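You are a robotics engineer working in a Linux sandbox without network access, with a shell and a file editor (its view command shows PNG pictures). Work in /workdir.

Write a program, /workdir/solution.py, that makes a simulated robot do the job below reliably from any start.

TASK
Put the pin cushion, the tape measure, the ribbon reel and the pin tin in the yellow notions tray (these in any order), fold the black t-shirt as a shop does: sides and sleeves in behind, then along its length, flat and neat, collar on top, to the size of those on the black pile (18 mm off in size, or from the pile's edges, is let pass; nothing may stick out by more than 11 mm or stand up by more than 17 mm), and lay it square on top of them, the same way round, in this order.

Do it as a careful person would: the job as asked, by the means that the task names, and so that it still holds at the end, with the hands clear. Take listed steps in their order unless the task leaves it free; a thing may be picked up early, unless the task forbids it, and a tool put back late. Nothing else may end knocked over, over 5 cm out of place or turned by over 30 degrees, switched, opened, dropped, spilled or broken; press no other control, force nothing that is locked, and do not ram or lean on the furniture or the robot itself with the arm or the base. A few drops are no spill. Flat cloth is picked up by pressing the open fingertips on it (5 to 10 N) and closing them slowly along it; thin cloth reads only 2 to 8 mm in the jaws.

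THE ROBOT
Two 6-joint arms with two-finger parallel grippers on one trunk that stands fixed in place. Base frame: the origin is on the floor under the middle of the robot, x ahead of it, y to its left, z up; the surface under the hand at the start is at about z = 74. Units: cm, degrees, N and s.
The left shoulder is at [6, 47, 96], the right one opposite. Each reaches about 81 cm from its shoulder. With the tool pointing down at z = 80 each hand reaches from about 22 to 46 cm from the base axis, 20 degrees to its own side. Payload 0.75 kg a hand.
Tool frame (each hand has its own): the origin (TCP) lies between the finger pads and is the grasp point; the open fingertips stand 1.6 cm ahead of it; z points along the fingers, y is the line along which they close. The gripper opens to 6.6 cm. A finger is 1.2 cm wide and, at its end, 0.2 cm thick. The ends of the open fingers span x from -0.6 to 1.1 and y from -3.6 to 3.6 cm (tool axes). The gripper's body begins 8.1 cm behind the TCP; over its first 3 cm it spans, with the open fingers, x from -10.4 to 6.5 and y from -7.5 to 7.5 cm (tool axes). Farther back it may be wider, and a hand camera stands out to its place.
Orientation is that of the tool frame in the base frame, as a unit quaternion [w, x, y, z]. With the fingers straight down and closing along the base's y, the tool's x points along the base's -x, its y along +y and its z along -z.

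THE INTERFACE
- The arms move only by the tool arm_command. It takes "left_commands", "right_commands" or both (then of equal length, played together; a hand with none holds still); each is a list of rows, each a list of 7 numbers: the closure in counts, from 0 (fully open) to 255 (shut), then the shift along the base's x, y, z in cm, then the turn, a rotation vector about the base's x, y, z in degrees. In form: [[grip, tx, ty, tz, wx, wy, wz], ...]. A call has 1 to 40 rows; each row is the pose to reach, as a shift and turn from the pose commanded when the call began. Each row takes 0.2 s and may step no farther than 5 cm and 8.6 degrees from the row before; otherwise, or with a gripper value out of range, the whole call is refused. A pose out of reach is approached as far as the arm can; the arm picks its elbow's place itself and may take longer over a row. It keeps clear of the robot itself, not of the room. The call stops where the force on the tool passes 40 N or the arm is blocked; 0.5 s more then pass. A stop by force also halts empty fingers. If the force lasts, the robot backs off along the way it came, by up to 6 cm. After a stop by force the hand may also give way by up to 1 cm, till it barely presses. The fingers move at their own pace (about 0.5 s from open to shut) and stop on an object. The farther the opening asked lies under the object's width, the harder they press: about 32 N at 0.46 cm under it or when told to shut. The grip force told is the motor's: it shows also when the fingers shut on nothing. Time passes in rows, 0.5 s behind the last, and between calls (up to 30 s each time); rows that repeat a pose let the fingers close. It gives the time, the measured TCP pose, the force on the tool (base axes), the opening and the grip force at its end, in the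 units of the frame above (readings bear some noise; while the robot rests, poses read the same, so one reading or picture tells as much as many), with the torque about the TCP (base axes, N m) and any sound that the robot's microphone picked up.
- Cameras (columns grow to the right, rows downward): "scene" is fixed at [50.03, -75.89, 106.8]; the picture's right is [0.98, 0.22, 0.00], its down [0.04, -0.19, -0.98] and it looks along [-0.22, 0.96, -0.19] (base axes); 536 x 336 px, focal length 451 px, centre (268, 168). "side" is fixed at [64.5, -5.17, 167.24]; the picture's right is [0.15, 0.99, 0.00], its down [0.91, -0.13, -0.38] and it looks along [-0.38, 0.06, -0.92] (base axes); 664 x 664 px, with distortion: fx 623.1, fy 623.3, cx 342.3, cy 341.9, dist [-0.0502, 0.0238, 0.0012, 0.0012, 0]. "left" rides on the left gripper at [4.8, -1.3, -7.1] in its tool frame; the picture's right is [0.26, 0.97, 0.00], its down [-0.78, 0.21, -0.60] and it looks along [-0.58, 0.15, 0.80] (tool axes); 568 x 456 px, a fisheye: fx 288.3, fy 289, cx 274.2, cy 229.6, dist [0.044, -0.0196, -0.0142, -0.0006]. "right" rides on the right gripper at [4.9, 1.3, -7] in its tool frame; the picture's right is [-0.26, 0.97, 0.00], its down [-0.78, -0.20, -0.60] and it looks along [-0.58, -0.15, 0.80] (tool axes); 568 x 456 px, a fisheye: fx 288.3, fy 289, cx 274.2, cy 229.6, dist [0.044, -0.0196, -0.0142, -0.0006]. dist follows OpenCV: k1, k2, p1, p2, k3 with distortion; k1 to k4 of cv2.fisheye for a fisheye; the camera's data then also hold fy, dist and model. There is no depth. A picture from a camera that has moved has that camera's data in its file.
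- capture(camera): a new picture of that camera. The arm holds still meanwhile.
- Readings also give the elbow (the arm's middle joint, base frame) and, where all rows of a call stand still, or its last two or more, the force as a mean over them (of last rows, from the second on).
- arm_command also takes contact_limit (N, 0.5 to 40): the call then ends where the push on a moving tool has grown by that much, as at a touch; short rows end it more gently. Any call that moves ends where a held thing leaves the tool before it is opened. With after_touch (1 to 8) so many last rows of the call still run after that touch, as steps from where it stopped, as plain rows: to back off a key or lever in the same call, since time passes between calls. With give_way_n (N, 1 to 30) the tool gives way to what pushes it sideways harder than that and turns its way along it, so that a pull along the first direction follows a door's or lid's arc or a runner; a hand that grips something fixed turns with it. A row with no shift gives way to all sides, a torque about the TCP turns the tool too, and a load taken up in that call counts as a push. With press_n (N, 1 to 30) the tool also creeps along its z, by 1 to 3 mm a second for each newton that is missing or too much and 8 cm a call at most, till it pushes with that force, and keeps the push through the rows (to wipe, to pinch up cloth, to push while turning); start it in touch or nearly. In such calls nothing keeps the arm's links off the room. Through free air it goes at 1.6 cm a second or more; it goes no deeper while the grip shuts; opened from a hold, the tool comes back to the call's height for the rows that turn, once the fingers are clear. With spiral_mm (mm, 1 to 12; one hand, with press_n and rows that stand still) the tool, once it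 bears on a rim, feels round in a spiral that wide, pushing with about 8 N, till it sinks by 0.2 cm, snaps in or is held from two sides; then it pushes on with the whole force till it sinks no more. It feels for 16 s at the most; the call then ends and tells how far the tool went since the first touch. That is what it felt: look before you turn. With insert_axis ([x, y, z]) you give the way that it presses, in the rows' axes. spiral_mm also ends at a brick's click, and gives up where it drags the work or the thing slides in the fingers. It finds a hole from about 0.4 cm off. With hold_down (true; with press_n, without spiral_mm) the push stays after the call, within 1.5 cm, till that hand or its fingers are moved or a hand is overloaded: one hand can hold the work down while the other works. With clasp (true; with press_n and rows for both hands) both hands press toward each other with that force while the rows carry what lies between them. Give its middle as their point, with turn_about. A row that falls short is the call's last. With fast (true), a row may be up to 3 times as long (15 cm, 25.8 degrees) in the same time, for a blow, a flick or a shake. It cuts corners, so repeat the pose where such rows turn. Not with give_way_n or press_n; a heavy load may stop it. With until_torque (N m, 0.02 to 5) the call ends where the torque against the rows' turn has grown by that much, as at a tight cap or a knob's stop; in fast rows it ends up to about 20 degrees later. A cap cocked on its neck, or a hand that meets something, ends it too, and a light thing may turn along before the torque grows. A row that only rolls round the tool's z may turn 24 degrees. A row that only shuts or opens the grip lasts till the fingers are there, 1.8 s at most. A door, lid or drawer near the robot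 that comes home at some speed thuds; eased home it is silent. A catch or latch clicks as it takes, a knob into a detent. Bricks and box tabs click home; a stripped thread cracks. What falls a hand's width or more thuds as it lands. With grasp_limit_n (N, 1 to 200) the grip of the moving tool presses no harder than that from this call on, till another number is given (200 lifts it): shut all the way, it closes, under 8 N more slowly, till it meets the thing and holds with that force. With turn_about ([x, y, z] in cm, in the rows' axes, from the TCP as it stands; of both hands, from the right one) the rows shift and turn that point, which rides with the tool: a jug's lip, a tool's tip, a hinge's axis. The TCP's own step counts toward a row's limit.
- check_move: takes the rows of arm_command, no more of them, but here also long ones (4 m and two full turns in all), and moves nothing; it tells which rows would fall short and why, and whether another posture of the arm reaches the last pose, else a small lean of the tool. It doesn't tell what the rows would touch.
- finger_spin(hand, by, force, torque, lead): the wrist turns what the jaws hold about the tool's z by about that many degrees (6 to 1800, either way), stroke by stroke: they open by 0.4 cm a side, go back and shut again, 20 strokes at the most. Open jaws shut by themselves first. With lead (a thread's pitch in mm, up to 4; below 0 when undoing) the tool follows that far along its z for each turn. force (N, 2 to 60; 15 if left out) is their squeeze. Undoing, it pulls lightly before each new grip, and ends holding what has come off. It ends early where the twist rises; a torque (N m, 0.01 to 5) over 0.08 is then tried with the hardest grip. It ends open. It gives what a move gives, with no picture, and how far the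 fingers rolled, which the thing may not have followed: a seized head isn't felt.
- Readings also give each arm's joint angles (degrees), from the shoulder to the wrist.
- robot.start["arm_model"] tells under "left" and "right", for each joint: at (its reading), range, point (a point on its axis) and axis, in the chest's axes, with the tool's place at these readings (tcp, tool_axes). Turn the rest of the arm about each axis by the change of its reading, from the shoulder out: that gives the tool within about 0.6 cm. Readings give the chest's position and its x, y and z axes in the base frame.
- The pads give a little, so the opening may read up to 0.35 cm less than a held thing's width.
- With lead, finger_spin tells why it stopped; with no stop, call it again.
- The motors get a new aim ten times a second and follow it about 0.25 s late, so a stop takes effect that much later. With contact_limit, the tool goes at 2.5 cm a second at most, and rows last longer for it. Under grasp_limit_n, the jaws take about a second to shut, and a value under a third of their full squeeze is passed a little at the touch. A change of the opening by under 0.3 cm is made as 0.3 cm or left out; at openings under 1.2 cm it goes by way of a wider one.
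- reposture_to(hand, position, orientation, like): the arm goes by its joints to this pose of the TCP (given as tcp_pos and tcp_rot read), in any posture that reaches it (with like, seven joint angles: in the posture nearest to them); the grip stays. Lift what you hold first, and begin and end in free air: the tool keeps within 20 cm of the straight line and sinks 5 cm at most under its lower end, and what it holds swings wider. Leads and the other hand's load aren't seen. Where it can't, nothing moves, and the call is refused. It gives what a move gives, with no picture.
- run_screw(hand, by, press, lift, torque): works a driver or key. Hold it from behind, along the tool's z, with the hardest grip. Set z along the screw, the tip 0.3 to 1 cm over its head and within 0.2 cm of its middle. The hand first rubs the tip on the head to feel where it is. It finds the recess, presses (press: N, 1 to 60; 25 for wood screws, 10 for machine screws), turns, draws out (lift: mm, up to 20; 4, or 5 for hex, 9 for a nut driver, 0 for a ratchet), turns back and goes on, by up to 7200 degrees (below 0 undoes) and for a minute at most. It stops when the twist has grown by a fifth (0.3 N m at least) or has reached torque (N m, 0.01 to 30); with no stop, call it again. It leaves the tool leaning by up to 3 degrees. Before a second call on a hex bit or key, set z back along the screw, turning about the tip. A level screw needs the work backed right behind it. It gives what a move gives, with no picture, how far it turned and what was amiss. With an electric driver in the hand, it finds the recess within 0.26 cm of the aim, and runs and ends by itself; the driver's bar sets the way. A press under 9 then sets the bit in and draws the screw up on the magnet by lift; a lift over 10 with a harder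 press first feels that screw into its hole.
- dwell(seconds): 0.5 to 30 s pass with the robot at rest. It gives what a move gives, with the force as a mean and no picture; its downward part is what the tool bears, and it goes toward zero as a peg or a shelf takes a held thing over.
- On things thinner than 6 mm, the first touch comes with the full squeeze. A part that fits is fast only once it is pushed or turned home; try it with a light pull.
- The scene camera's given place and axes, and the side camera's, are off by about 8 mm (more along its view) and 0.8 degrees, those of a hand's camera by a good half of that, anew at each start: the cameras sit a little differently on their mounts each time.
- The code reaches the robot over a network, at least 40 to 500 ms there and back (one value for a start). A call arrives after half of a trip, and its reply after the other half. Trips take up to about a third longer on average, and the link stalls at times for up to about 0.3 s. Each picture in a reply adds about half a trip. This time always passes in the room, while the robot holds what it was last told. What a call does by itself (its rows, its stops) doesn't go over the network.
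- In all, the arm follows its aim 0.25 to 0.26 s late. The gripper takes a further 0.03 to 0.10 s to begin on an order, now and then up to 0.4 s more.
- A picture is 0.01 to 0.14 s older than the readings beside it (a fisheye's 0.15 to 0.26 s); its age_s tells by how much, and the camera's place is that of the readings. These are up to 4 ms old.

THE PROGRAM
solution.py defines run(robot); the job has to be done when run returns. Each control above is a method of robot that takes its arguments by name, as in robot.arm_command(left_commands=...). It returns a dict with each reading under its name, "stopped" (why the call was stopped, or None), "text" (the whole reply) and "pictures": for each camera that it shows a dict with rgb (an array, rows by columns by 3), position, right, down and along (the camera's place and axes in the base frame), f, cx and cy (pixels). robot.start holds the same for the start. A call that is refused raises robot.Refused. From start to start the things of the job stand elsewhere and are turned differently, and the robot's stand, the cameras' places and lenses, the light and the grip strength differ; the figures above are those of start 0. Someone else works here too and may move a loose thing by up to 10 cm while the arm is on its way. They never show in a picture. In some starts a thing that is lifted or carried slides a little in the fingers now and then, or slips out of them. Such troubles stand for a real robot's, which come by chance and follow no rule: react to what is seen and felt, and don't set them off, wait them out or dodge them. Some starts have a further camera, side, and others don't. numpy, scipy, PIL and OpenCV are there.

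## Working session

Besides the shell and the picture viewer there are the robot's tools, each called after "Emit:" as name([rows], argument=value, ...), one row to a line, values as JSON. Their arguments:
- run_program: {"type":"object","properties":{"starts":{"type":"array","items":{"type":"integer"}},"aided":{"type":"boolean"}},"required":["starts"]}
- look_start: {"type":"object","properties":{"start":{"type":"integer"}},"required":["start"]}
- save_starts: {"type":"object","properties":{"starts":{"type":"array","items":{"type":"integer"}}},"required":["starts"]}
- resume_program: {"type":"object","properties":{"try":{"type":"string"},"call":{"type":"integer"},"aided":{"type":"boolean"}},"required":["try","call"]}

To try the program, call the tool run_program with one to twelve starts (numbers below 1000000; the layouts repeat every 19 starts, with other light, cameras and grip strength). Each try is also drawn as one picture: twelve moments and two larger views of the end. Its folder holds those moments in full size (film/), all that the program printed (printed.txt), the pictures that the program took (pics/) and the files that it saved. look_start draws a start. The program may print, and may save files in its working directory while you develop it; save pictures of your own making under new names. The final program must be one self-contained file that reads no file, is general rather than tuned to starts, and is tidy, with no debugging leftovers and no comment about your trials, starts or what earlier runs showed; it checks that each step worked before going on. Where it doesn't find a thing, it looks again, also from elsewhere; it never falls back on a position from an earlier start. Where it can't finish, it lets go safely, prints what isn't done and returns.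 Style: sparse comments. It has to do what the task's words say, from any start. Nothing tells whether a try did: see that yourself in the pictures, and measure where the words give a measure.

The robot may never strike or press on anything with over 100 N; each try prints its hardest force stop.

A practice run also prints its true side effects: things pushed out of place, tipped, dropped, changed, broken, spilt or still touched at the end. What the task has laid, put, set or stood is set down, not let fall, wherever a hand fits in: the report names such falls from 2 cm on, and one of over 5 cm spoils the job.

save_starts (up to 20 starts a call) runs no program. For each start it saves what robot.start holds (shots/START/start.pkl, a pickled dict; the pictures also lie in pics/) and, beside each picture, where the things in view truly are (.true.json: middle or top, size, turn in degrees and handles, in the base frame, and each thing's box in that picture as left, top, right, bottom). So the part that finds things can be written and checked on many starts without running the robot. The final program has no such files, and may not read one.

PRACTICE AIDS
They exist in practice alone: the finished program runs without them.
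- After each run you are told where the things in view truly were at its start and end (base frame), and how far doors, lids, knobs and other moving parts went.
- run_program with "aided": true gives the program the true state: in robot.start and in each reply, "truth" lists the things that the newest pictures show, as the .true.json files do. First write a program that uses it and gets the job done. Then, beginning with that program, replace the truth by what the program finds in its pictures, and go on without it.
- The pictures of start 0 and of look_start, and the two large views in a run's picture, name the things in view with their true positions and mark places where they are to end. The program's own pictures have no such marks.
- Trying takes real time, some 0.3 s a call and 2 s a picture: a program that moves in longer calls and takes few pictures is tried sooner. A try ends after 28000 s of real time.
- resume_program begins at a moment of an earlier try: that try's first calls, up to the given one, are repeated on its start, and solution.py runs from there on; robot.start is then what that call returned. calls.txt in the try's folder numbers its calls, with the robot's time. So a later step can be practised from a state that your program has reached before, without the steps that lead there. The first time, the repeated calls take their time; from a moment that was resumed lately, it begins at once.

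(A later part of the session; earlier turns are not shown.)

```bash
cd /workdir; cat dev/e_fold.py
```

```text
# ---------------------------------------------------------------- folding

FOLDED = np.array([24.4, 21.5])
GRIPS = {"left": 7.7, "right": -7.7}
PATIENCE = 1000.0


def inward(hand, yaw, tilt=24):
    """Closing along the heading yaw and leaning off the other hand, so that the two fit side by side."""
    return tool(yaw - 90 * SIDE[hand], tilt)


class Folder(Spreader):

    def pat(self, pats, z=TABLE):
        """pats: {hand: [(xy, rot)]}. Presses the open fingertips down there to set the creases."""
        paths = {h: [] for h in pats}
        for h in pats:
            for xy, rot in pats[h]:
                lean = 0.9 * norm(leaning(h, at(xy, z), rot).apply([0, 0, 1.0])[:2])
                paths[h] += [(at(xy, z + lean + dz), rot, counts(5.0)) for dz in (5.5, 1.5, -0.3, -0.3, 5.5)]
        self.arms.move(paths)

    def outline_frame(self, yaw, size):
        """Frame in the middle of the oblong silhouette, with its length and its width."""
        chart = self.chart
        core = chart.grown(chart.grown(self.mask, -2), 2)
        middle, angle, *_ = chart.box(core)
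        pose, size = fit_rectangle(outline(chart, self.mask)[None], (*middle, yaw + wrap(angle - yaw, 90)), np.array(size), 3.0)
        frame = Frame(pose, pose[2])
        ahead = frame.local(chart.xy[self.mask])[:, 0]
        return Frame(frame.place((ahead.max() + ahead.min()) / 2, 0), pose[2]), np.ptp(ahead) + chart.cell, size[1] + chart.cell

    def end_of(self, frame, left, sign):
        """How far ahead (sign 1) or back (sign -1) the silhouette reaches on a line along the frame."""
        points = frame.local(self.chart.xy[self.mask])
        return sign * (np.max(sign * points[np.abs(points[:, 1] - left) < 0.7, 0], initial=-99) + self.chart.cell / 2)

    def side_of(self, frame, ahead, sign):
        """How far to the left (sign 1) or the right (sign -1) the silhouette reaches, for each step along the frame."""
        points = frame.local(self.chart.xy[self.mask])
        return np.array([np.max(sign * points[np.abs(points[:, 0] - a) < 0.5, 1], initial=0) for a in ahead]) + self.chart.cell / 2

    def flip(self, hand, tip, frame, across, ahead=None, closing=None):
        """Pegs a tip of the silhouette and lays it over in a low arc, as a mirror at across / 2 from the frame's axis would."""
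        arms, s = self.arms, SIDE[hand]
        into = self.corner(tip)[1]
        rot = level_tool(hand, tip, (into if closing is None else closing) + 90)
        if not self.pegs({hand: (tip, into, rot)}, 2.0):
            return
        start, yaw = arms.aim[hand][0][:2], yaw_of(rot)
        here = frame.local(start)
        goal = frame.place(here[0] if ahead is None else ahead, s * min(across - s * here[1], s * here[1] - 2))
        turn, lean = np.clip(wrap(2 * (frame.yaw - yaw)), -90, 90), 0 if ahead is None else 15
        low = 1.3 + np.clip(2 * (distance(hand, goal) - 70.5), 0, 4)
        arc = [(at(start + a * (goal - start), TABLE + 0.27 * norm(goal - start) * (1 - abs(2 * a - 1) ** 1.6) + low * min(1, 4 * a)),
                tool(yaw + a * turn, lean * a, frame.yaw + 90 * s), None) for a in np.linspace(0, 1, 9)[1:]]
        self.bear({hand: arc}, [hand], step=3)
        self.let_go([hand], 2.5)

    def fold_sleeves(self, frame):
        """Returns the frame between the collar's tips, with both sleeves laid over the back."""
        goal = Frame((np.clip(64.5, self.near + 35, self.near + 40.5), 0), 0)
        for _ in range(3):
            if norm(frame.origin - goal.origin) > 2:
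                step = Frame((max(goal.origin[0], frame.origin[0] - 7), 0), 0)
                self.shove(frame, step, max(self.near + 4, 32) - step.origin[0], 12)
                self.survey()
                frame = self.fit_shape() or step
        for h, s in SIDE.items():
            for _ in range(3):
                self.flip(h, self.extreme(turned([0.25, s], frame.yaw)), frame, 21.6)
                self.survey()
                side = self.side_of(frame, np.arange(-4, -19, -1), s)
                log("SIDES", side[::2].round(1))
                if side.max() < 12.3:
                    break
            else:
                raise Slip("a sleeve would not stay folded in")
        return frame

    def fold_sides(self, frame):
        """Slides the hem onto the table and lays its corners over."""
        goal = Frame((max(self.near + 2.5, 28) + LENGTH, 0), 0)
        self.shove(frame, goal, 63.5 - goal.origin[0], 8.5, 0.7)
        self.survey()
        back = self.end_of(goal, 0, -1)
        levels = np.r_[back + np.arange(43, 24, -2), back + 5]
        left, right = self.side_of(goal, levels, 1), self.side_of(goal, levels, -1)
        slope, middle = np.polyfit(levels - back, (left - right) / 2, 1, w=np.r_[np.ones(10), 2.0 * (left[-1] + right[-1] > 28)])
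        frame = Frame(goal.place(back, middle), np.degrees(np.arctan(slope)))
        log("HEM", frame.origin, frame.yaw, left[-1], right[-1])
        for h, s in SIDE.items():
            for _ in range(3):
                tip = self.extreme(turned([-0.4, s], frame.yaw))
                log("CORNER", h, frame.local(tip))
                if s * frame.local(tip)[1] > 11.6:
                    self.flip(h, tip, frame, 18.8, 0.9, frame.yaw - 75 * s)
                    self.survey()

    def fold_lengthwise(self):
        frame, length, width = self.outline_frame(0, (46, 21))
        sides = np.array([self.side_of(frame, np.arange(19, -22, -2), s) for s in (1, -1)])
        lefts = {h: s * (width / 2 - 2.2) for h, s in SIDE.items()}
        hem = {h: self.end_of(frame, lefts[h], -1) for h in HANDS}
        log("STRIP", frame.origin, frame.yaw, length, width, hem, sides[:, ::2].round(1))
        side_shot(self.arms)
        if length < LENGTH - 4 or abs(width - FOLDED[1]) > 2.3 or np.abs(sides - width / 2).max() > 2:
            raise Slip("the sides are not folded in straight")
        if not self.pegs({h: (frame.place(hem[h], lefts[h]), frame.yaw, inward(h, frame.yaw)) for h in HANDS}, 2.0):
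            raise Slip("the hem could not be pinched")
        line = Frame(frame.place((24 - frame.origin[0]) / along(frame.yaw)[0], 0), frame.yaw)
        top = length / 2 - np.mean(list(hem.values())) - 10.5
        self.carry(lefts, [(line, 2.5, 5), (line, -1, 20), (line, 0.3 * top, 20), (line, top - 12, 14)], rest=2)
        line, top = self.collar_end(line, top)
        self.carry(lefts, [(line, top - 7.5, 9), (line, top - 2.7, 4), (line, top - 0.6, 1.8)], step=2)
        self.lay_down(HANDS, line.yaw)

    def carry(self, lefts, points, step=3.0, **options):
        """Moves both hands side by side through points (frame, ahead, height over the table)."""
        self.bear({h: [(at(f.place(ahead, lefts[h]), TABLE + z), inward(h, f.yaw), None) for f, ahead, z in points]
                   for h in HANDS}, step=step, **options)

    def collar_end(self, line, top):
        """Looks past the held hem: the line through the middle of the shoulders, and how far along it the collar ends."""
        chart = Chart(top - 6, top + 6, -15, 15, 0.2)
        window = Chart(0, 1, 0, 1, 0.2)
        window.xy, window.x = line.origin + turned(chart.xy, line.yaw), chart.x
        black = np.ones(chart.x.shape, bool)
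        for h in HANDS:
            colour, seen = self.eyes.picture(h).top(window, TABLE + 0.5)
            black &= dark(colour) | ~seen
        points = chart.xy[chart.blobs(chart.grown(chart.grown(black, -0.2), 0.2), 1)[0]]
        end = points[:, 0].max()
        band = points[np.abs(points[:, 0] - end + 3.8) < 0.6, 1]
        log("COLLAR end", top, end, band.min(), band.max(), line.place(end, (band.min() + band.max()) / 2))
        if abs(end - top) > 5 or not 17 < np.ptp(band) < 24:
            return line, top
        return Frame(line.place(0, (band.min() + band.max()) / 2), line.yaw), end

    def bundle(self):
        """Frame, length and width of the folded shirt on the table."""
        self.survey()
        frame, length, width = self.outline_frame(0, (24, 21))
        widest = np.abs(frame.local(self.chart.xy[self.mask])[:, 1]).max()
        log("BUNDLE", frame.origin, frame.yaw, length, width, widest)
        side_shot(self.arms)
        if not 22.5 < length < 28.5 or abs(width - FOLDED[1]) > 2.2 or widest > width / 2 + 2:
            raise Slip("the shirt is not folded to size")
        return frame, length, width

    def slide(self, hand, start, goal, base=0.0):
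        """Slides and turns the folded shirt from one frame to another under the open fingers."""
        rot = level_tool(hand, start.origin, radial(hand, start.origin))
        spin = Rot.from_euler("z", goal.yaw - start.yaw + np.clip(goal.yaw - start.yaw, -9, 9), degrees=True)
        self.arms.move({hand: [(at(start.origin, TABLE + base + z), rot, OPEN) for z in (8, 3, 0.9)]
                        + [(at(goal.origin, TABLE + base + z), spin * rot, None) for z in (0.8, 3, 8)]}, step=2.5, turn=4)

    def fold(self):
        """Folds the shirt, beginning anew where a step fails, and leaves it at the left."""
        while self.arms.reply["time_s"] < PATIENCE:
            try:
                log("STEP")
                if frame := self.advance():
                    log("FLAT")
                    self.fold_sides(self.fold_sleeves(frame))
                    self.fold_lengthwise()
                    return self.set_aside()
            except Slip as slip:
                log("SLIP", slip)
                if not any(map(self.holds, HANDS)):
                    self.arms.withdraw()
        raise Trouble("the shirt could not be folded neatly")

    def set_aside(self):
        """Sets the side creases, then slides the folded shirt out of the pile's way."""
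        frame, length, width = self.bundle()
        self.pat({h: [(frame.place(a, s * (width / 2 - 1.3)), inward(h, frame.yaw)) for a in (length / 2 - 4.5, length / 2 - 13.5)]
                  for h, s in SIDE.items()})
        self.arms.rest("right")
        x = max(self.near + 13.5, 40)
        self.slide("left", frame, Frame((x, 16 - 0.4 * (x - 40)), -20))
        frame = self.bundle()[0]
        self.pile.beside = frame.origin, frame.yaw
        self.arms.rest("left")


# ---------------------------------------------------------------- onto the pile

class Stacker(Folder):

    def take_bundle(self):
        """Pinches the open end through all layers; returns where the fingers are, and the length from them to the fold."""
        frame, length, width = self.bundle()
        longer = length / 2 + np.mean([self.end_of(frame, GRIPS[h], 1) for h in HANDS])
        hang = min(longer, LENGTH - 1.5 - longer) - 1.2 - GATHER
        frame = Frame(frame.place(hang + GATHER / 2 - length / 2, 0), frame.yaw)
        grasps = {}
        for h in HANDS:
            xy = frame.place(0, GRIPS[h])
            grasps[h] = xy, min((inward(h, frame.yaw, tilt) for tilt in range(24, 44, 2)), key=lambda rot: Posture(h, at(xy, TABLE), rot).lack())
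        arms = self.arms
        arms.move({h: [(at(xy, pressing(h, xy, rot) + dz), rot, counts(GATHER)) for dz in (8, 2.5, 1.0, 0.2)] for h, (xy, rot) in grasps.items()}, rest=2)
        for _ in range(2):
            arms.move({h: [(arms.aim[h][0] - np.clip((14 - arms.force(h)[2]) / 14, -0.3, 0.7) * UP, None, None)] for h in HANDS}, rest=2)
        arms.move({h: [(None, None, counts(GATHER * (1 - s))) for s in np.linspace(0, 1, 9)[1:]] for h in HANDS}, rest=1, grasp_limit_n=200)
        log("TAKE", longer, hang, [self.arms.width(h) for h in HANDS])
        return frame, hang

    def lay_on_pile(self):
        """Hangs the folded shirt from its open end and lays it down fold first, toward the robot, which turns it face up."""
        pile = self.pile
        frame, hang = self.take_bundle()
        goal, top = Frame(pile.top(), wrap(pile.top()[2] - 180)), pile.height
        log("TOP", pile.top(), pile.mark)
        fold = pile.size[0] / 2 + 0.4
        pile.beside = None
        self.carry(GRIPS, [(frame, -0.5 * z, z) for z in (4, 11, 18)] + [(frame, -9, top + hang + 5), (goal, fold - 1, top + hang + 4)], rest=3)
        side_shot(self.arms, "scene")
        self.carry(GRIPS, [(goal, fold - 1, top + hang + 1), (goal, fold - 3.5, top + hang - 1.5)], step=2.0)
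        side_shot(self.arms, "scene")
        self.carry(GRIPS, [(goal, fold - hang + 4, top + 5), (goal, fold - hang - 0.3, top + 1.6)], step=2.0)
        side_shot(self.arms, "scene")
        self.arms.move({h: [(None, None, counts(GATHER))] for h in HANDS}, rest=1)
        side_shot(self.arms, "scene")
        self.arms.move({h: [(at(goal.place(fold - hang - back, GRIPS[h]), TABLE + top + z), None, None) for back, z in ((1, 2.2), (8, 2.2), (9, 9))]
                        for h in HANDS}, step=2.5)
        self.arms.rest("left")
        return goal

    def on_pile(self, goal):
        """Frame and size of the shirt on the pile, and how far anything sticks out of that oblong."""
        edge, patch, raised = self.pile.sight()
        edge = raised(edge, self.pile.height + 1.1)
        pose, size = fit_rectangle(edge[None], (*goal.origin, goal.yaw), FOLDED, 3.0)
        out = off_square(edge, pose[:2], pose[2], size / 2).max()
        log("ONPILE", goal.local(pose[:2]), pose[2] - goal.yaw, size, out, len(patch) and goal.local(raised(patch, self.pile.height + 2).mean(0)))
        side_shot(self.arms)
        side_shot(self.arms, "scene")
        return Frame(pose, pose[2]), size, out

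    def square_up(self, goal):
        """Slides the shirt square on the pile and presses it flat."""
        top = self.pile.height
        for pats in (True, False, False, False):
            frame, size, out = self.on_pile(goal)
            if np.abs(size - FOLDED).max() > 3.5 or norm(frame.origin - goal.origin) > 8:
                raise Slip("the shirt did not land on the pile")
            if norm(frame.origin - goal.origin) > 0.6 or abs(frame.yaw - goal.yaw) > 3:
                self.slide("right", frame, goal, top)
            elif not pats:
                break
            if pats:
                self.pat({"right": [(goal.place(a, b), tool(goal.yaw)) for a, b in ((10, -5.5), (10, 5.5), (1, 0), (-4, 0))]}, TABLE + top + 0.3)
        return size, out

    def stack(self):
        self.fold()
        self.pile.fetch()
        size, out = self.square_up(self.lay_on_pile())
        self.pile.overhang, self.pile.height = size - self.pile.size, self.pile.height + SLAB
```

```bash
cd /workdir; cat dev/exp27.py dev/f_main.py dev/dbg.py
```

```text
def edge_on(hand, yaw, pitch, dip):
    """Fingers pointing at the other hand and dipping, then turned over about the line between the hands."""
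    return Rot.from_euler("yz", [pitch, yaw], degrees=True) * tool(0, 90 - dip, -90 * SIDE[hand])


class Flipper(Stacker):

    def turn_round(self):
        frame, length, width = self.bundle()
        self.pat({h: [(frame.place(a, s * (width / 2 - 1.3)), inward(h, frame.yaw)) for a in (length / 2 - 4.5, length / 2 - 13.5)]
                  for h, s in SIDE.items()})
        self.arms.rest("right")
        spot = np.array([max(self.near + 12, 44), 7.0])
        rot = level_tool("left", frame.origin, radial("left", frame.origin))
        self.arms.move({"left": [(at(frame.origin, TABLE + z), rot, OPEN) for z in (8, 3, 0.9)]
                        + [(at(spot, TABLE + z), rot, None) for z in (0.8, 3, 5)]}, step=2.5)
        yaw = radial("left", spot) - 95
        self.arms.move({"left": [(at(spot, TABLE + z), tool(yaw), OPEN) for z in (5, 2.5, 0.8)]})
        self.arms.move({"left": [(at(spot, TABLE + 0.8), tool(yaw + a), None) for a in np.linspace(0, 189 - frame.yaw, 5)[1:]]
                        + [(at(spot, TABLE + z), None, None) for z in (3, 8)]}, step=2.5, turn=6)
        frame = self.bundle()[0]
        goal = Frame((self.pile.station[0] + 28, 0), 0)
        self.shove(frame, goal, 62 - goal.origin[0], 8, 0.9)
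        frame, *size = self.bundle()
        self.pile.beside = frame.origin, frame.yaw, np.array(size) / 2
        self.arms.rest("left")

    def turn_over(self, points, **options):
        self.bear({h: [(at(f.place(ahead, s * self.half), TABLE + z), edge_on(h, f.yaw, pitch, dip), None) for f, ahead, z, pitch, dip in points]
                   for h, s in SIDE.items()}, lean=False, **options)

    def scoop(self, frame, ahead, dip=56, depth=3.6):
        down, shut, opening = {}, {}, 6.4
        sides = {h: self.side_of(frame, [ahead], s)[0] for h, s in SIDE.items()}
        lag = min(range(0, -31, -3), key=lambda pitch: sum(
            Posture(h, at(frame.place(ahead, s * (sides[h] - depth)), TABLE), edge_on(h, frame.yaw, pitch, dip)).lack() for h, s in SIDE.items()))
        for h, s in SIDE.items():
            rot = edge_on(h, frame.yaw, lag, dip)
            closing = rot.apply([0, -s, 0])

            def pose(inside, width, dz):
                xy = frame.place(ahead, s * (sides[h] - inside))
                return at(xy, pressing(h, xy, rot) + dz) + width / 2 * closing, rot, counts(width)
            down[h] = [pose(-1, opening, dz) for dz in (7, 2, 0.5, -0.5)]
            shut[h] = [pose(k * (depth + 1) - 1, (1 - k) * opening, 0.8 * max(k - 0.35, 0) - 0.5) for k in np.linspace(0, 1, 7)[1:]]
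        self.grasp(down, shut)
        return lag

    def lay_on_pile(self):
        pile, arms = self.pile, self.arms
        frame, length, width = self.bundle()
        ahead = 4.8 - length / 2
        lag = self.scoop(frame, ahead)
        grips = [frame.local(arms.aim[h][0][:2]) for h in HANDS]
        log("TAKE", lag, grips, [arms.width(h) for h in HANDS])
        self.half = (grips[0][1] - grips[1][1]) / 2
        frame = Frame(frame.place(*np.mean(grips, 0)), frame.yaw)
        goal, top, hang = Frame(pile.top(), pile.top()[2]), pile.height, length - 4.8
        log("TOP", pile.top(), pile.mark)
        fold = -length / 2
        pile.beside = None
        self.turn_over([(frame, -1.5, 5, lag + 8, 40), (frame, -3.5, 12, lag + 35, 18)], step=3)
        for self.half in (7.5, 8.2, 8.9, 9.6, 10.3):
            self.turn_over([(frame, -3.5, 12, lag + 35, 18)], rest=2)
            half = norm(arms.tip("left") - arms.tip("right")) / 2
            log("TAUT", self.half, half)
            if self.half - half > 0.5:
                break
        self.half = half + 0.1
        self.turn_over([(frame, -4.5, 20, lag + 62, 3), (frame, -5, top + hang + 3, 75, 0)], step=3)
        side_shot(arms, "scene")
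        self.turn_over([(goal, fold + 1.5, top + hang + 3, 80, 12)], step=3, rest=3)
        side_shot(arms, "scene")
        self.turn_over([(goal, fold + 1.5, top + hang, 85, 12), (goal, fold + 4, top + hang - 2.5, 95, 10)], step=2)
        side_shot(arms, "scene")
        self.turn_over([(goal, fold + hang - 4.5, top + 5.5, 150 + lag, -12), (goal, fold + hang + 0.8, top + 1.5, 175 + lag, -25)], step=2)
        side_shot(arms, "scene")
        side_shot(arms)
        paths = {}
        for h, s in SIDE.items():
            tip, rot = arms.aim[h]
            up, back = -rot.apply([0, 1.0, 0]), -rot.apply([0, 0, 1.0])
            up *= np.sign(up[2])
            paths[h] = [(tip + 1.3 * up + far * back, None, counts(2.6)) for far in (0, 5)]
            paths[h] += [(tip + 8 * back + 8 * UP, None, None)]
            paths[h] += [(None, tool(goal.yaw, 45, goal.yaw - 90 * s) * Rot.from_euler("z", s * roll, degrees=True), None) for roll in (-100, 0)]
        arms.move(paths, lean=False, step=2.5)
        return goal


def run(robot):
    S = restore(robot, cloth=Flipper)
    c, arms = S["cloth"], S["arms"]
    c.pile.station = np.array([max(c.near + 9, 39), -6, 0])
    if WHICH == "042_start4:234":
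        c.pile.measure()
    elif WHICH.startswith("034"):
        c.survey()
        c.fold_lengthwise()
        c.turn_round()
        c.pile.fetch()
    elif WHICH == "041_start4:213":
        c.pile.beside = (*c.pile.beside, np.array([12.5, 10.6]))
        c.pile.mark = np.array([-2.4, 0.64, -4.1])
        c.pile.measure()
        c.pile.slide(c.pile.station, np.array([2, 4, 8]))
    goal = c.lay_on_pile()
    arms.rest("left")
    c.on_pile(goal)


# ---------------------------------------------------------------- the job

def attempt(arms, what, step):
    """Does a step and takes the hands clear; if it fails, says so and returns False."""
    try:
        step()
        return True
    except (Trouble, arms.robot.Refused) as trouble:
        print("Not done: %s (%s)" % (what, trouble))
        return False
    finally:
        arms.withdraw()


def run(robot):
    arms = Arms(robot)
    eyes = Eyes(arms)
    pictures = eyes.calibrate()
    near, left_end = table_edges(pictures)
    notions = Notions(arms, eyes, pictures, near, left_end)
    shirt = Stacker(arms, eyes, pictures, near, left_end)
    keep(arms=arms, eyes=eyes, notions=notions, cloth=shirt, pile=shirt.pile)
    arms.rest("right")
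    if attempt(arms, "putting the notions in the tray, and all that follows", notions.clear_away):
        attempt(arms, "folding the shirt and laying it on the pile", shirt.stack)
        attempt(arms, "putting the pile back", shirt.pile.put_back)
    if attempt(arms, "putting the tray back", notions.put_back_tray):
        attempt(arms, "keeping the notions in the tray", lambda: notions.clear_away(aside=False))
    side_shot(arms)
    side_shot(arms, "scene")


import time as _time, pickle as _pickle
_T0 = _time.time()
_N = [0]
_DATA = []
_TRUTH = {}
_LAST = []
def _fmt(x):
    if isinstance(x, (np.ndarray, float, np.floating)): return np.round(x, 2).tolist()
    if isinstance(x, (tuple, list)): return [_fmt(v) for v in x]
    if isinstance(x, dict): return {k: _fmt(v) for k, v in x.items()}
    return x
def log(*a):
    with open("log.txt", "a") as f:
        print("[%4.0f]" % (_time.time() - _T0), *[_fmt(x) for x in a], file=f)
def _keep(name, *what):
    with open(name, "ab") as f:
        _pickle.dump(what, f)
_play0 = Arms.play
_STATE = {}
def _snapshot():
    out = {}
    for k, o in _STATE.items():
        out[k] = (type(o).__name__, {a: v for a, v in vars(o).items() if a not in ("robot", "arms", "eyes", "clear", "check", "mask", "pictures", "seen", "fold", "notions", "pile") and (a, k) != ("print", "cloth")})
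        d = out[k][1]
        if "reply" in d: d["reply"] = {a: v for a, v in d["reply"].items() if a not in ("pictures", "truth", "text", "arm_model")}
        if "chart" in d: c = d["chart"]; d["chart"] = (c.x[0, 0], c.x[-1, 0] + c.cell / 2, c.y[0, 0], c.y[0, -1] + c.cell / 2, c.cell)
    try: _pickle.dumps(out)
    except Exception as e: return log("NOSNAP", e)
    _keep("state.pkl", _N[0], out)
def restore(robot, **classes):
    import base64
    _, name, (n, state, (e, cl)) = min(_pickle.loads(base64.b64decode(_RESUME)), key=lambda r: abs(r[0] - robot.start["time_s"]))
    _LAST.append(name); globals()["WHICH"] = name; _LAST.clear(); log("RESUME", name, robot.start["time_s"], _time.time())
    _N[0] = n
    _keep("calib.pkl", e, cl)
    for k, (cls, d) in state.items():
        o = _STATE[k] = object.__new__(classes.get(k) or globals()[cls])
        vars(o).update(d)
        if "chart" in d: o.chart = Chart(*d["chart"])
    for k, o in _STATE.items():
        if k != "arms": o.arms = _STATE["arms"]
        if k not in ("arms", "eyes"): o.eyes = _STATE["eyes"]
    _STATE["cloth"].pile = _STATE["pile"]
    vars(_STATE["pile"]).setdefault("overhang", 0.0)
    vars(_STATE["cloth"]).setdefault("lays", 0)
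    vars(_STATE["pile"]).setdefault("mark", None)
    vars(_STATE["pile"]).setdefault("print", None)
    _STATE["arms"].robot = robot
    vars(_STATE["arms"]).setdefault("unsure", set(HANDS))
    _STATE["eyes"].clear = {h: cv2.imdecode(np.frombuffer(c, np.uint8), 0) for h, c in cl.items()}
    return _STATE
def keep(**k):
    _STATE.update(k)
    log("table", k["cloth"].near, k["notions"].aside, "pile", k["pile"].pose, "tray", k["notions"].tray)
def _play1(self, rows, options):
    before = dict(self.sent)
    ok = _play0(self, rows, options)
    _N[0] += 1
    for h in rows[-1]:
        p, r = self.aim[h]
        log("#%d t=%.1f" % (_N[0], self.reply["time_s"]), h[0], len(rows), "to", np.round(p, 1), "tilt %d" % np.degrees(np.arccos(min(1, -r.as_matrix()[2, 2]))), "err", np.round(self.tip(h) - p, 1),
            "F", np.round(self.reply[h + "_force"]).astype(int), "w", self.width(h), options or "", self.reply["stopped"] or "", "" if ok else "NOTOK")
    if not ok or "out of reach" in self.reply["text"] or "sound" in self.reply["text"]:
        log("TEXT", [l for l in self.reply["text"].split("\n") if not l.startswith(("left_", "right_", "chest", "time_s", "left j", "right j"))])
    _keep("moves.pkl", _N[0], before, rows, {k: v for k, v in self.reply.items() if k not in ("pictures", "truth")}, dict(self.sent), dict(self.grip))
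    _snapshot()
    return ok
Arms.play = _play1
def _shot1(self, hand):
    reply = self.arms.robot.capture(camera=hand)
    _LAST[:] = reply.get("truth", [])
    _N[0] += 1
    for t in reply.get("truth", []):
        _TRUTH[t["name"]] = t
    t = [x for x in reply.get("truth", []) if x["name"] == "black t-shirt"]
    log("#%d pic" % _N[0], hand, t and {k: t[0].get(k) for k in ("own_corners", "neck", "lies_open", "top_z")} or "")
    _keep("shots.pkl", _N[0], hand, {k: v for k, v in reply["pictures"][hand].items() if k != "rgb"}, self.arms.reading(hand), reply.get("truth"))
    return Picture(reply["pictures"][hand], hand, *self.arms.reading(hand))
Eyes.shot = _shot1
_fit0 = fit_errors
def fit_errors(pictures, clear):
    e, n = _fit0(pictures, clear)
    log("calib", n, e)
    _keep("calib.pkl", e, {h: cv2.imencode(".png", c)[1].tobytes() for h, c in clear.items()})
    return e, n
def side_shot(arms, cam="side"):
    reply = arms.robot.capture(camera=cam)
    _N[0] += 1
    for t in reply.get("truth", []):
        _TRUTH[t["name"]] = t
    t = [x for x in reply.get("truth", []) if x["name"] == "black t-shirt"]
    log("#%d pic" % _N[0], cam, t and {k: t[0].get(k) for k in ("own_corners", "neck", "lies_open", "top_z")} or "")
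_measure0, _push0 = Pile.measure, Pile.push
def _measure1(self):
    p = _measure0(self)
    log("PILE", self.pose, self.size, np.r_[getattr(self, 'last', (0, 0))], [t["centre"][:2] + [t["yaw"] + 90] for t in sorted(_LAST, key=lambda t: t.get("centre", [0] * 3)[2]) if "folded" in t["name"]])
    return p
def _push1(self, *a):
    log("PUSH", a[1:], "expect", pushed(self.pose, self.size, *a[1:])[0])
    _push0(self, *a)
Pile.measure, Pile.push = _measure1, _push1
```

```bash
cd /workdir; cat dev/d_a_pile.py dev/d_cloth.py
```

```text
# ---------------------------------------------------------------- the pile

SLAB, RIM, GYRATION = 2.07, 1.2, 10.2
SQUARE = np.array([[1, 1], [1, -1], [-1, -1], [-1, 1]])


def outline(chart, mask):
    contour = max(cv2.findContours(mask.astype(np.uint8), cv2.RETR_EXTERNAL, cv2.CHAIN_APPROX_NONE)[0], key=len)
    return chart.xy[contour[:, 0, 1], contour[:, 0, 0]]


def long_axis(points):
    return heading(np.linalg.eigh(np.cov(points.T))[1][:, -1])


def fit_rectangle(layers, pose, size, give):
    """Pose (x, y, heading) and size of the rectangle that the nearest of each point's layers lies on."""
    def misses(v):
        off = off_square(layers, v[:2], v[2], v[3:] / 2).min(0)
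        return np.r_[np.sign(off) * np.sqrt(np.log1p((off / 0.5) ** 2)), (v[:2] - pose[:2]), (v[3:] - size) / give]

    v = least_squares(misses, np.r_[pose, size], max_nfev=40).x
    return v[:3], v[3:]


def pushed(pose, size, face, lever, slant, travel, opening=JAWS):
    """The pile's pose, and the fingers' place and heading, after a push that far right of a face's middle."""
    half = np.where(face % 2, size[1], size[0]) / 2 + RIM
    turn = np.degrees(travel * (lever * np.cos(np.radians(slant)) - half * np.sin(np.radians(slant))) / GYRATION ** 2)
    way = pose[..., 2] + 90 * face + turn
    middle = pose[..., :2] + (travel * np.sinc(turn / 360))[..., None] * along(way + slant - turn / 2)
    lever = np.clip(lever, opening / 2 - 7.9, 7.9 - opening / 2)
    fingers = middle - half[..., None] * along(way) - lever[..., None] * along(way + 90)
    return np.concatenate([middle, (pose[..., 2] + turn)[..., None]], -1), fingers, way


def strain(hand, fingers, way):
    """The price of a push in a heading: some where the fingers have to lean, much where they cannot get to."""
    offset = fingers - SHOULDER[hand][:2]
    reach = np.linalg.norm(offset, axis=-1)
    limit = 61.5 + np.clip(4.5 + 13 * (offset * along(way)).sum(-1) / reach, 0, 4.5)
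    return 0.12 * np.maximum(reach - 59.5, 0) + 0.4 * np.maximum(np.maximum(reach - limit, 29.5 - fingers[..., 0]), 0) ** 2


class Pile:
    """The pile is beyond the left hand's reach, so it is slid to where both hands can lay the shirt on it, and back."""

    def __init__(self, arms, eyes, near, pose):
        self.arms, self.eyes, self.near = arms, eyes, near
        self.pose, self.size, self.height = np.array(pose, float), np.array([22.6, 20.2]), 3 * SLAB
        self.home, self.print, self.mark, self.beside, self.overhang = None, None, None, None, 0.0
        self.station = np.array([max(near + 9, 39), -6, 0])

    def corners(self):
        return self.pose[:2] + turned(SQUARE * self.size / 2, self.pose[2])

    def sight(self):
        """From a picture from above: the pile's outline and its print, and a function that places such points at a height."""
        yaw = radial("right", self.pose) - 10
        picture, = self.eyes.look({"right": (at(self.pose[:2] - 7 * along(yaw), TABLE + 37), tool(yaw, -6))})
        chart = Chart.around(self.pose, 32, 0.2)
        colour, seen = picture.top(chart, TABLE)
        seen &= chart.x > self.near + 0.5
        if self.beside:
            seen &= off_square(chart.xy, *self.beside) > 0.6
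        solid = ndimage.binary_fill_holes(chart.grown(chart.grown(dark(colour) & seen, 0.8), -0.8))
        blobs = chart.blobs(chart.grown(chart.grown(solid, -1.5), 1.5), 150)
        if not blobs:
            raise Trouble("the pile is not to be seen")
        blob = min(blobs, key=lambda b: norm(chart.xy[b].mean(0) - self.pose[:2]))
        edge = outline(chart, blob)
        bright = chart.grown(blob, -1.0) & seen & (shade(colour) > 1.25 * np.median(shade(colour)[blob]))
        patches = chart.blobs(chart.grown(chart.grown(bright, -0.6), 0.6), 15)
        foot, high = picture.place[:2], picture.place[2] - TABLE
        return (edge[chart.sample(chart.grown(seen, -0.8), edge) > 0.5], chart.xy[patches[0]] if patches else [],
                lambda points, z: foot + (points - foot) * (1 - z / high))

    def measure(self):
        """Fits the pile's box to its outline, and notes the place and the axis of the print on top."""
        for _ in range(3):
            before = self.pose
            edge, patch, raised = self.sight()
            layers = np.array([raised(edge, z) for z in (1.0, self.height / 2, self.height - 0.8)])
            middle, _, yaw = cv2.minAreaRect(layers[1].astype(np.float32))
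            axis = before[2] + wrap(long_axis(patch) - before[2], 180) if len(patch) else before[2]
            self.print = np.r_[raised(patch, self.height).mean(0), axis] if len(patch) else None
            guess = np.r_[middle, axis + wrap(yaw - axis, 90)] if self.top() is self.pose else self.top()
            self.pose, size = fit_rectangle(layers, guess, self.size + self.overhang, 0.4 if self.home is None else 0.02)
            self.size = size - self.overhang
            if norm(self.pose[:2] - before[:2]) < 4:
                break

    def find(self):
        """Measures the pile where it stands; the print lies toward the fold, away from the collar."""
        self.measure()
        if self.print is not None:
            if (self.print[:2] - self.pose[:2]) @ along(self.pose[2]) > 0:
                self.pose[2] = wrap(self.pose[2] + 180)
            self.mark = np.r_[turned(self.print[:2] - self.pose[:2], -self.pose[2]), wrap(self.print[2] - self.pose[2], 180)]
        self.home = self.pose.copy()

    def top(self):
        """The pose of the top shirt, told by its print."""
        if self.mark is None or self.print is None:
            return self.pose
        yaw = self.pose[2] + wrap(self.print[2] - self.mark[2] - self.pose[2], 180)
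        return np.r_[self.print[:2] - turned(self.mark[:2], yaw), yaw]

    def options(self, poses, pushes, goal):
        """For each pose and push: the pose that it leads to, its price, and the hand that makes it."""
        face, lever, slant, travel = pushes.T
        strains = np.zeros((2, len(poses), len(pushes)))
        for share in (0, 0.5, 1):
            ends, fingers, way = pushed(poses[:, None], self.size, face, lever, slant, share * travel)
            strains = np.maximum(strains, [strain(h, fingers - 2 * (share == 0) * along(way), way) for h in HANDS])
        astray = (ends[..., 0] < min(self.near + 14, goal[0] - 2)) | (ends[..., 1] > max(goal[1], self.pose[1]) + 3)
        astray |= ends[..., 1] < min(goal[1], self.pose[1]) - 5
        if self.beside:
            astray |= (ends[..., 1] > -28) & (ends[..., 0] + 0.13 * np.abs(ends[..., 2]) > max(goal[0] + 3, self.pose[0] * (self.pose[1] > -28)))
        price = 1 + (0.015 + 0.0005 * abs(slant)) * travel + ((ends[..., 2] - poses[:, 2:]) / 100) ** 2 + strains.min(0)
        price += 0.06 * np.maximum(ends[..., 0] - goal[0] - 5, 0) + 50 * astray
        return ends, price, 1 - strains[::-1].argmin(0)

    def plan(self, goal, leeway):
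        """The first push (hand, face, lever, slant, travel) on the cheapest way to a pose; None if no push is worth making."""
        def left_over(poses):
            return 1.5 * ((wrap(poses - goal) / leeway) ** 2).sum(-1)

        cell = leeway / 2
        travels = cell[0] * np.array([1, 2, 3, 4.5, 6, 8, 10.5, 14])
        pushes = np.array(list(product(range(4), np.linspace(-6.9, 6.9, 7), (-14, 0, 14), travels)))
        pushes = pushes[abs(pushed(np.zeros(3), self.size, *pushes.T)[0][:, 2]) < 75]
        poses, costs, firsts = self.pose[None], np.zeros(1), np.zeros((1, 0))
        best, least, visited = None, left_over(self.pose), []
        for depth in range(9):
            ends, price, hands = self.options(poses, pushes, goal)
            firsts = np.repeat(firsts, len(pushes), 0) if depth else np.c_[hands[0], pushes]
            poses, costs = ends.reshape(-1, 3), (costs[:, None] + price).ravel()
            total = costs + left_over(poses)
            if total.min() < least:
                best, least = firsts[total.argmin()], total.min()
            keep = np.flatnonzero((costs + 1 < least) & (costs < costs.min() + 4))
            keep = keep[np.argsort(costs[keep])]
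            cells, cheapest = np.unique(np.round(wrap(poses[keep] - goal) / cell) @ [1, 1e3, 1e6], return_index=True)
            keep = keep[cheapest[~np.isin(cells, visited)]]
            keep, visited = keep[np.argsort(total[keep])[:2500]], np.r_[visited, cells]
            if not len(keep):
                break
            poses, costs, firsts = poses[keep], costs[keep], firsts[keep]
        return None if best is None else (HANDS[int(best[0])], *best[1:])

    def push(self, hand, face, lever, slant, travel):
        """Pushes with the flanks of both open fingers, tips below the lowest shirt's rim, which also keeps the shirts in line."""
        arms = self.arms
        opening = JAWS
        for _ in range(2):
            ends, fingers, ways = pushed(self.pose, self.size, face, lever, slant, np.linspace(0, travel, 9), opening)
            fingers, ways = np.vstack([fingers[0] - 3 * along(ways[0]), fingers]), np.r_[ways[0], ways]
            flip = 180 * (abs(wrap(ways[5] - radial(hand, fingers[5]))) > 110)
            rots = [leaning(hand, at(xy, TABLE), tool(way + flip, 17, way)) for xy, way in zip(fingers, ways)]
            slopes = np.abs([rot.as_matrix()[2, :2] for rot in rots])
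            opening = min(opening, 0.45 / (slopes[:, 1].max() + 1e-6))
        path = [(at(xy, TABLE + 0.2 + slope @ [0.9, opening / 2]), rot, counts(opening)) for xy, rot, slope in zip(fingers, rots, slopes)]
        start, rot, _ = path[0]
        if arms.move({hand: [(at(start, TABLE + 18), rot, counts(opening)), (start + 3 * UP, rot, None), path[0]]}):
            arms.move({hand: path[1:]}, step=1.4, turn=4, rest=1)
        got = int(np.linalg.norm(fingers - arms.tip(hand)[:2], axis=1).argmin())
        self.last = arms.tip(hand), ways[got], opening
        end = arms.aim[hand][0] - at(2.5 * along(ways[got]), -0.3)
        arms.move({hand: [(end, None, None), (at(end, TABLE + 17), None, None)]})
        if hand == "left":
            arms.rest(hand)
        self.pose = ends[max(got - 1, 0)]
        self.measure()

    def slide(self, goal, leeway):
        """Pushes the pile to a pose; returns how many times the leeway is left."""
        for _ in range(14):
            push = self.plan(goal, leeway)
            if push is None:
                break
            self.push(*push)
        return norm(wrap(self.pose - goal) / leeway)

    def fetch(self):
        """Brings the pile before the robot, with its collars away."""
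        self.find()
        if self.slide(self.station, np.array([2, 4, 8])) > 2.2:
            raise Trouble("the pile could not be slid within reach")

    def put_back(self):
        if self.home is not None:
            self.measure()
            self.slide(self.home, np.array([4, 4, 16]))
            if self.slide(self.home, np.array([0.9, 0.9, 3.5])) > 5:
                raise Trouble("the pile could not be slid back to its place")
            self.home = None


# ---------------------------------------------------------------- handling cloth

GATHER = 5.6


def level_tool(hand, xy, yaw):
    """The orientation nearest to tool(yaw), either way round, that reaches xy with both fingertips level."""
    outward = radial(hand, xy)
    turn = wrap(yaw - outward, 180)
    for share in (1, 0.8, 0.6, 0.4, 0.2, 0):
        for tilt in range(0, 46 if share == 0 else 40, 3):
            rot = tool(outward + share * turn, tilt)
            if Posture(hand, at(xy, TABLE), rot).lack(1.5) == 0:
                return rot
    return tool(outward, 45)


def yaw_of(rot):
    return heading(rot.apply([-1.0, 0, 1.0]))


def pressing(hand, xy, rot):
    """The height to ask for so that the fingertips bear on the table: the arm is stiffer near its shoulder."""
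    return TABLE - 0.2 + 0.9 * abs(rot.apply([1.0, 0, 0])[2]) + np.clip(0.015 * (55 - distance(hand, xy)), 0, 0.35)


class Slip(Trouble):
    """The cloth got away or does not lie as it should; it can be taken up anew."""


class Frame:
    """A place and a heading on the table; points in it are given as (ahead, left)."""

    def __init__(self, origin, yaw):
        self.origin, self.yaw = np.array(origin[:2], float), yaw

    def place(self, ahead, left):
        return self.origin + turned([ahead, left], self.yaw)

    def local(self, points):
        return turned(points - self.origin, -self.yaw)


class Cloth:
    """Sees the shirt on the table, pinches it up and lets it go."""

    def __init__(self, arms, eyes, pictures, near, left_end):
        self.arms, self.eyes, self.near = arms, eyes, near
        self.takes = self.lays = 0
        self.chart = Chart(near + 0.3, near + 58, -55, min(left_end - 1, 48), 0.3)
        chart = Chart(near + 1, near + 58, -88, 25, 0.4)
        share, count = votes(pictures, chart, TABLE + 1, lambda colour: ~pale(colour) & ~yellow(colour))
        solid = ndimage.binary_fill_holes((share > 0.85) & (count > 1))
        blobs = sorted(chart.blobs(chart.grown(chart.grown(solid, -4), 4), 120)[:2], key=lambda b: chart.y[b].mean())
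        if len(blobs) < 2:
            raise Trouble("the shirt and the pile could not be told apart")
        middle, yaw, length, width = chart.box(blobs[0])
        self.pile = Pile(arms, eyes, near, (*middle, wrap(yaw, 90)))

    def without_pile(self, picture, chart):
        scale = (picture.place[2] - TABLE) / (picture.place[2] - TABLE - self.pile.height)
        corners = np.vstack([self.pile.corners(), picture.place[:2] + scale * (self.pile.corners() - picture.place[:2])])
        cells = cv2.convexHull(np.round((corners - chart.origin)[:, ::-1] / chart.cell).astype(np.int32))
        return ~chart.grown(cv2.fillConvexPoly(np.zeros(chart.x.shape, np.uint8), cells, 1), 1.2)

    def silhouette(self, pictures):
        """Sets the shirt's mask on the chart, and the mask of its print; False if it is not in the pictures."""
        chart = self.chart
        black, bright = np.zeros((2, *chart.x.shape), bool)
        for p in pictures:
            colour, seen = p.top(chart, TABLE + 0.3)
            seen &= self.without_pile(p, chart)
            black |= seen & dark(colour)
            bright |= seen & ~dark(colour)
        blobs = chart.blobs(chart.grown(chart.grown(black & ~bright, -0.4), 0.4), 40)
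        if blobs:
            self.mask, self.pictures, self.seen = blobs[0], pictures, black | bright
            self.print = chart.grown(chart.grown(self.mask & bright, -0.6), 0.6)
        return bool(blobs)

    def survey(self):
        """Looks at the shirt with both hands, from elsewhere if it does not show."""
        x = np.clip(self.near + 7, 33, 39)
        for y, yaw in ((14, -15), (34, 5)):
            if self.silhouette(self.eyes.look({h: ((x, y * s, 112), tool(yaw * s)) for h, s in SIDE.items()})):
                return
        raise Trouble("the shirt is not to be seen")

    def extreme(self, direction):
        edge = outline(self.chart, self.mask)
        return edge[np.argmax(edge @ direction)]

    def corner(self, tip, depth=1.6):
        """The place to pinch a tip of the silhouette, and the heading into the cloth there."""
        around = self.mask & (np.linalg.norm(self.chart.xy - tip, axis=-1) < 4)
        inward = unit(self.chart.xy[around].mean(0) - tip)
        return tip + depth * inward, heading(inward)

    def covered(self, frame, ahead, left):
        """The share of an oblong, given by its ranges in a frame, that the silhouette covers."""
        points = np.stack(np.meshgrid(np.arange(*ahead, 0.5), np.arange(*left, 0.5)), -1)
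        return float(self.chart.sample(self.mask, frame.origin + turned(points, frame.yaw)).mean())

    def holds(self, hand):
        return self.arms.grip[hand] == SHUT and self.arms.width(hand) > 0.04

    def grasp(self, down, shut):
        """Plays the way down and the closing; True if all these hands then hold cloth."""
        self.arms.move(down)
        if not self.arms.move(shut, rest=1, grasp_limit_n=200):
            self.arms.move({h: [(None, None, SHUT)] for h in shut}, rest=2)
        return all(map(self.holds, shut))

    def gather(self, grasps, base=0.0):
        """grasps: {hand: (xy, rot)}. Presses the open fingertips on the cloth, base above the table, and shuts them."""
        down, shut = {}, {}
        for h, (xy, rot) in grasps.items():
            z = pressing(h, xy, rot) + base
            down[h] = [(at(xy, z + dz), rot, counts(GATHER)) for dz in (8, 2.2, 0.8, 0)]
            shut[h] = [(at(xy, z + 0.3 * s), None, counts(GATHER * (1 - s))) for s in (0.2, 0.4, 0.6, 0.8, 1)]
        return self.grasp(down, shut)

    def pinch(self, grasps):
        """grasps: {hand: (xy, yaw)}. Gathers the cloth there, closing across that heading as far as the reach allows."""
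        return self.gather({h: (xy, level_tool(h, xy, yaw)) for h, (xy, yaw) in grasps.items()})

    def pegs(self, grasps, depth=1.8, margin=0.8):
        """grasps: {hand: (place on the outline, heading into the cloth, rot)}. Pinches the edge from outside, deeper after a miss."""
        for more in (0.0, 1.0, 2.0):
            down, shut, opening = {}, {}, depth + margin + more
            for h, (edge, into, rot) in grasps.items():
                if not self.holds(h):
                    closing = rot.apply([0, 1.0, 0])
                    closing *= np.sign(closing[:2] @ along(into))
                    onward, inside = at(unit(closing[:2]), 0), at(along(into), 0)
                    outer = at(edge, pressing(h, edge, rot) - 0.1 * more) - margin * onward
                    outer += (1.3 + more) * (inside - (inside @ onward) * onward)
                    down[h] = [(outer + opening / 2 * closing + dz * UP, rot, counts(opening)) for dz in (4 if more else 7, 2.2, 0.8, 0)]
                    shut[h] = [(outer + 0.75 * s * opening * onward + (1 - s) * opening / 2 * closing, None, counts(opening * (1 - s)))
                               for s in (0.25, 0.5, 0.75, 1)]
            if self.grasp(down, shut):
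                return True
        self.let_go(grasps)
        return False

    def bear(self, paths, hands=HANDS, **options):
        """A move with cloth in these hands."""
        if not self.arms.move(paths, **options) or not all(map(self.holds, hands)):
            raise Slip("the shirt slipped from the fingers")

    def let_go(self, hands, opening=4.0, lift=7.0):
        self.arms.move({h: [(None, None, counts(opening)), (self.arms.aim[h][0] + lift * UP, None, None)] for h in hands})

    def lay_down(self, hands, onward, far=3.5):
        """Opens the fingers and strokes the pinched edge flat in a heading."""
        stroke = at(far * along(onward), 0)
        self.arms.move({h: [(None, None, counts(2.4))] + [(self.arms.aim[h][0] + share * stroke + dz * UP, None, None)
                                                           for share, dz in ((0.7, 0), (1, 2), (1, 7))] for h in hands}, step=2.5)

    def shove(self, start, goal, ahead, half, thickness=0.3):
        """Slides the shirt from one frame to another, under a light press of both hands side by side."""
        z = TABLE + thickness
        self.arms.move({h: [(at(start.place(ahead, half * s), z + dz), tool(-45 * s, 35), counts(2.0)) for dz in (6, 1.3, 0)]
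                        for h, s in SIDE.items()})
        self.arms.move({h: [(at(goal.place(ahead, half * s), z + dz), None, None) for dz in (0, 1.5, 6)]
                        for h, s in SIDE.items()}, step=1.8)
```

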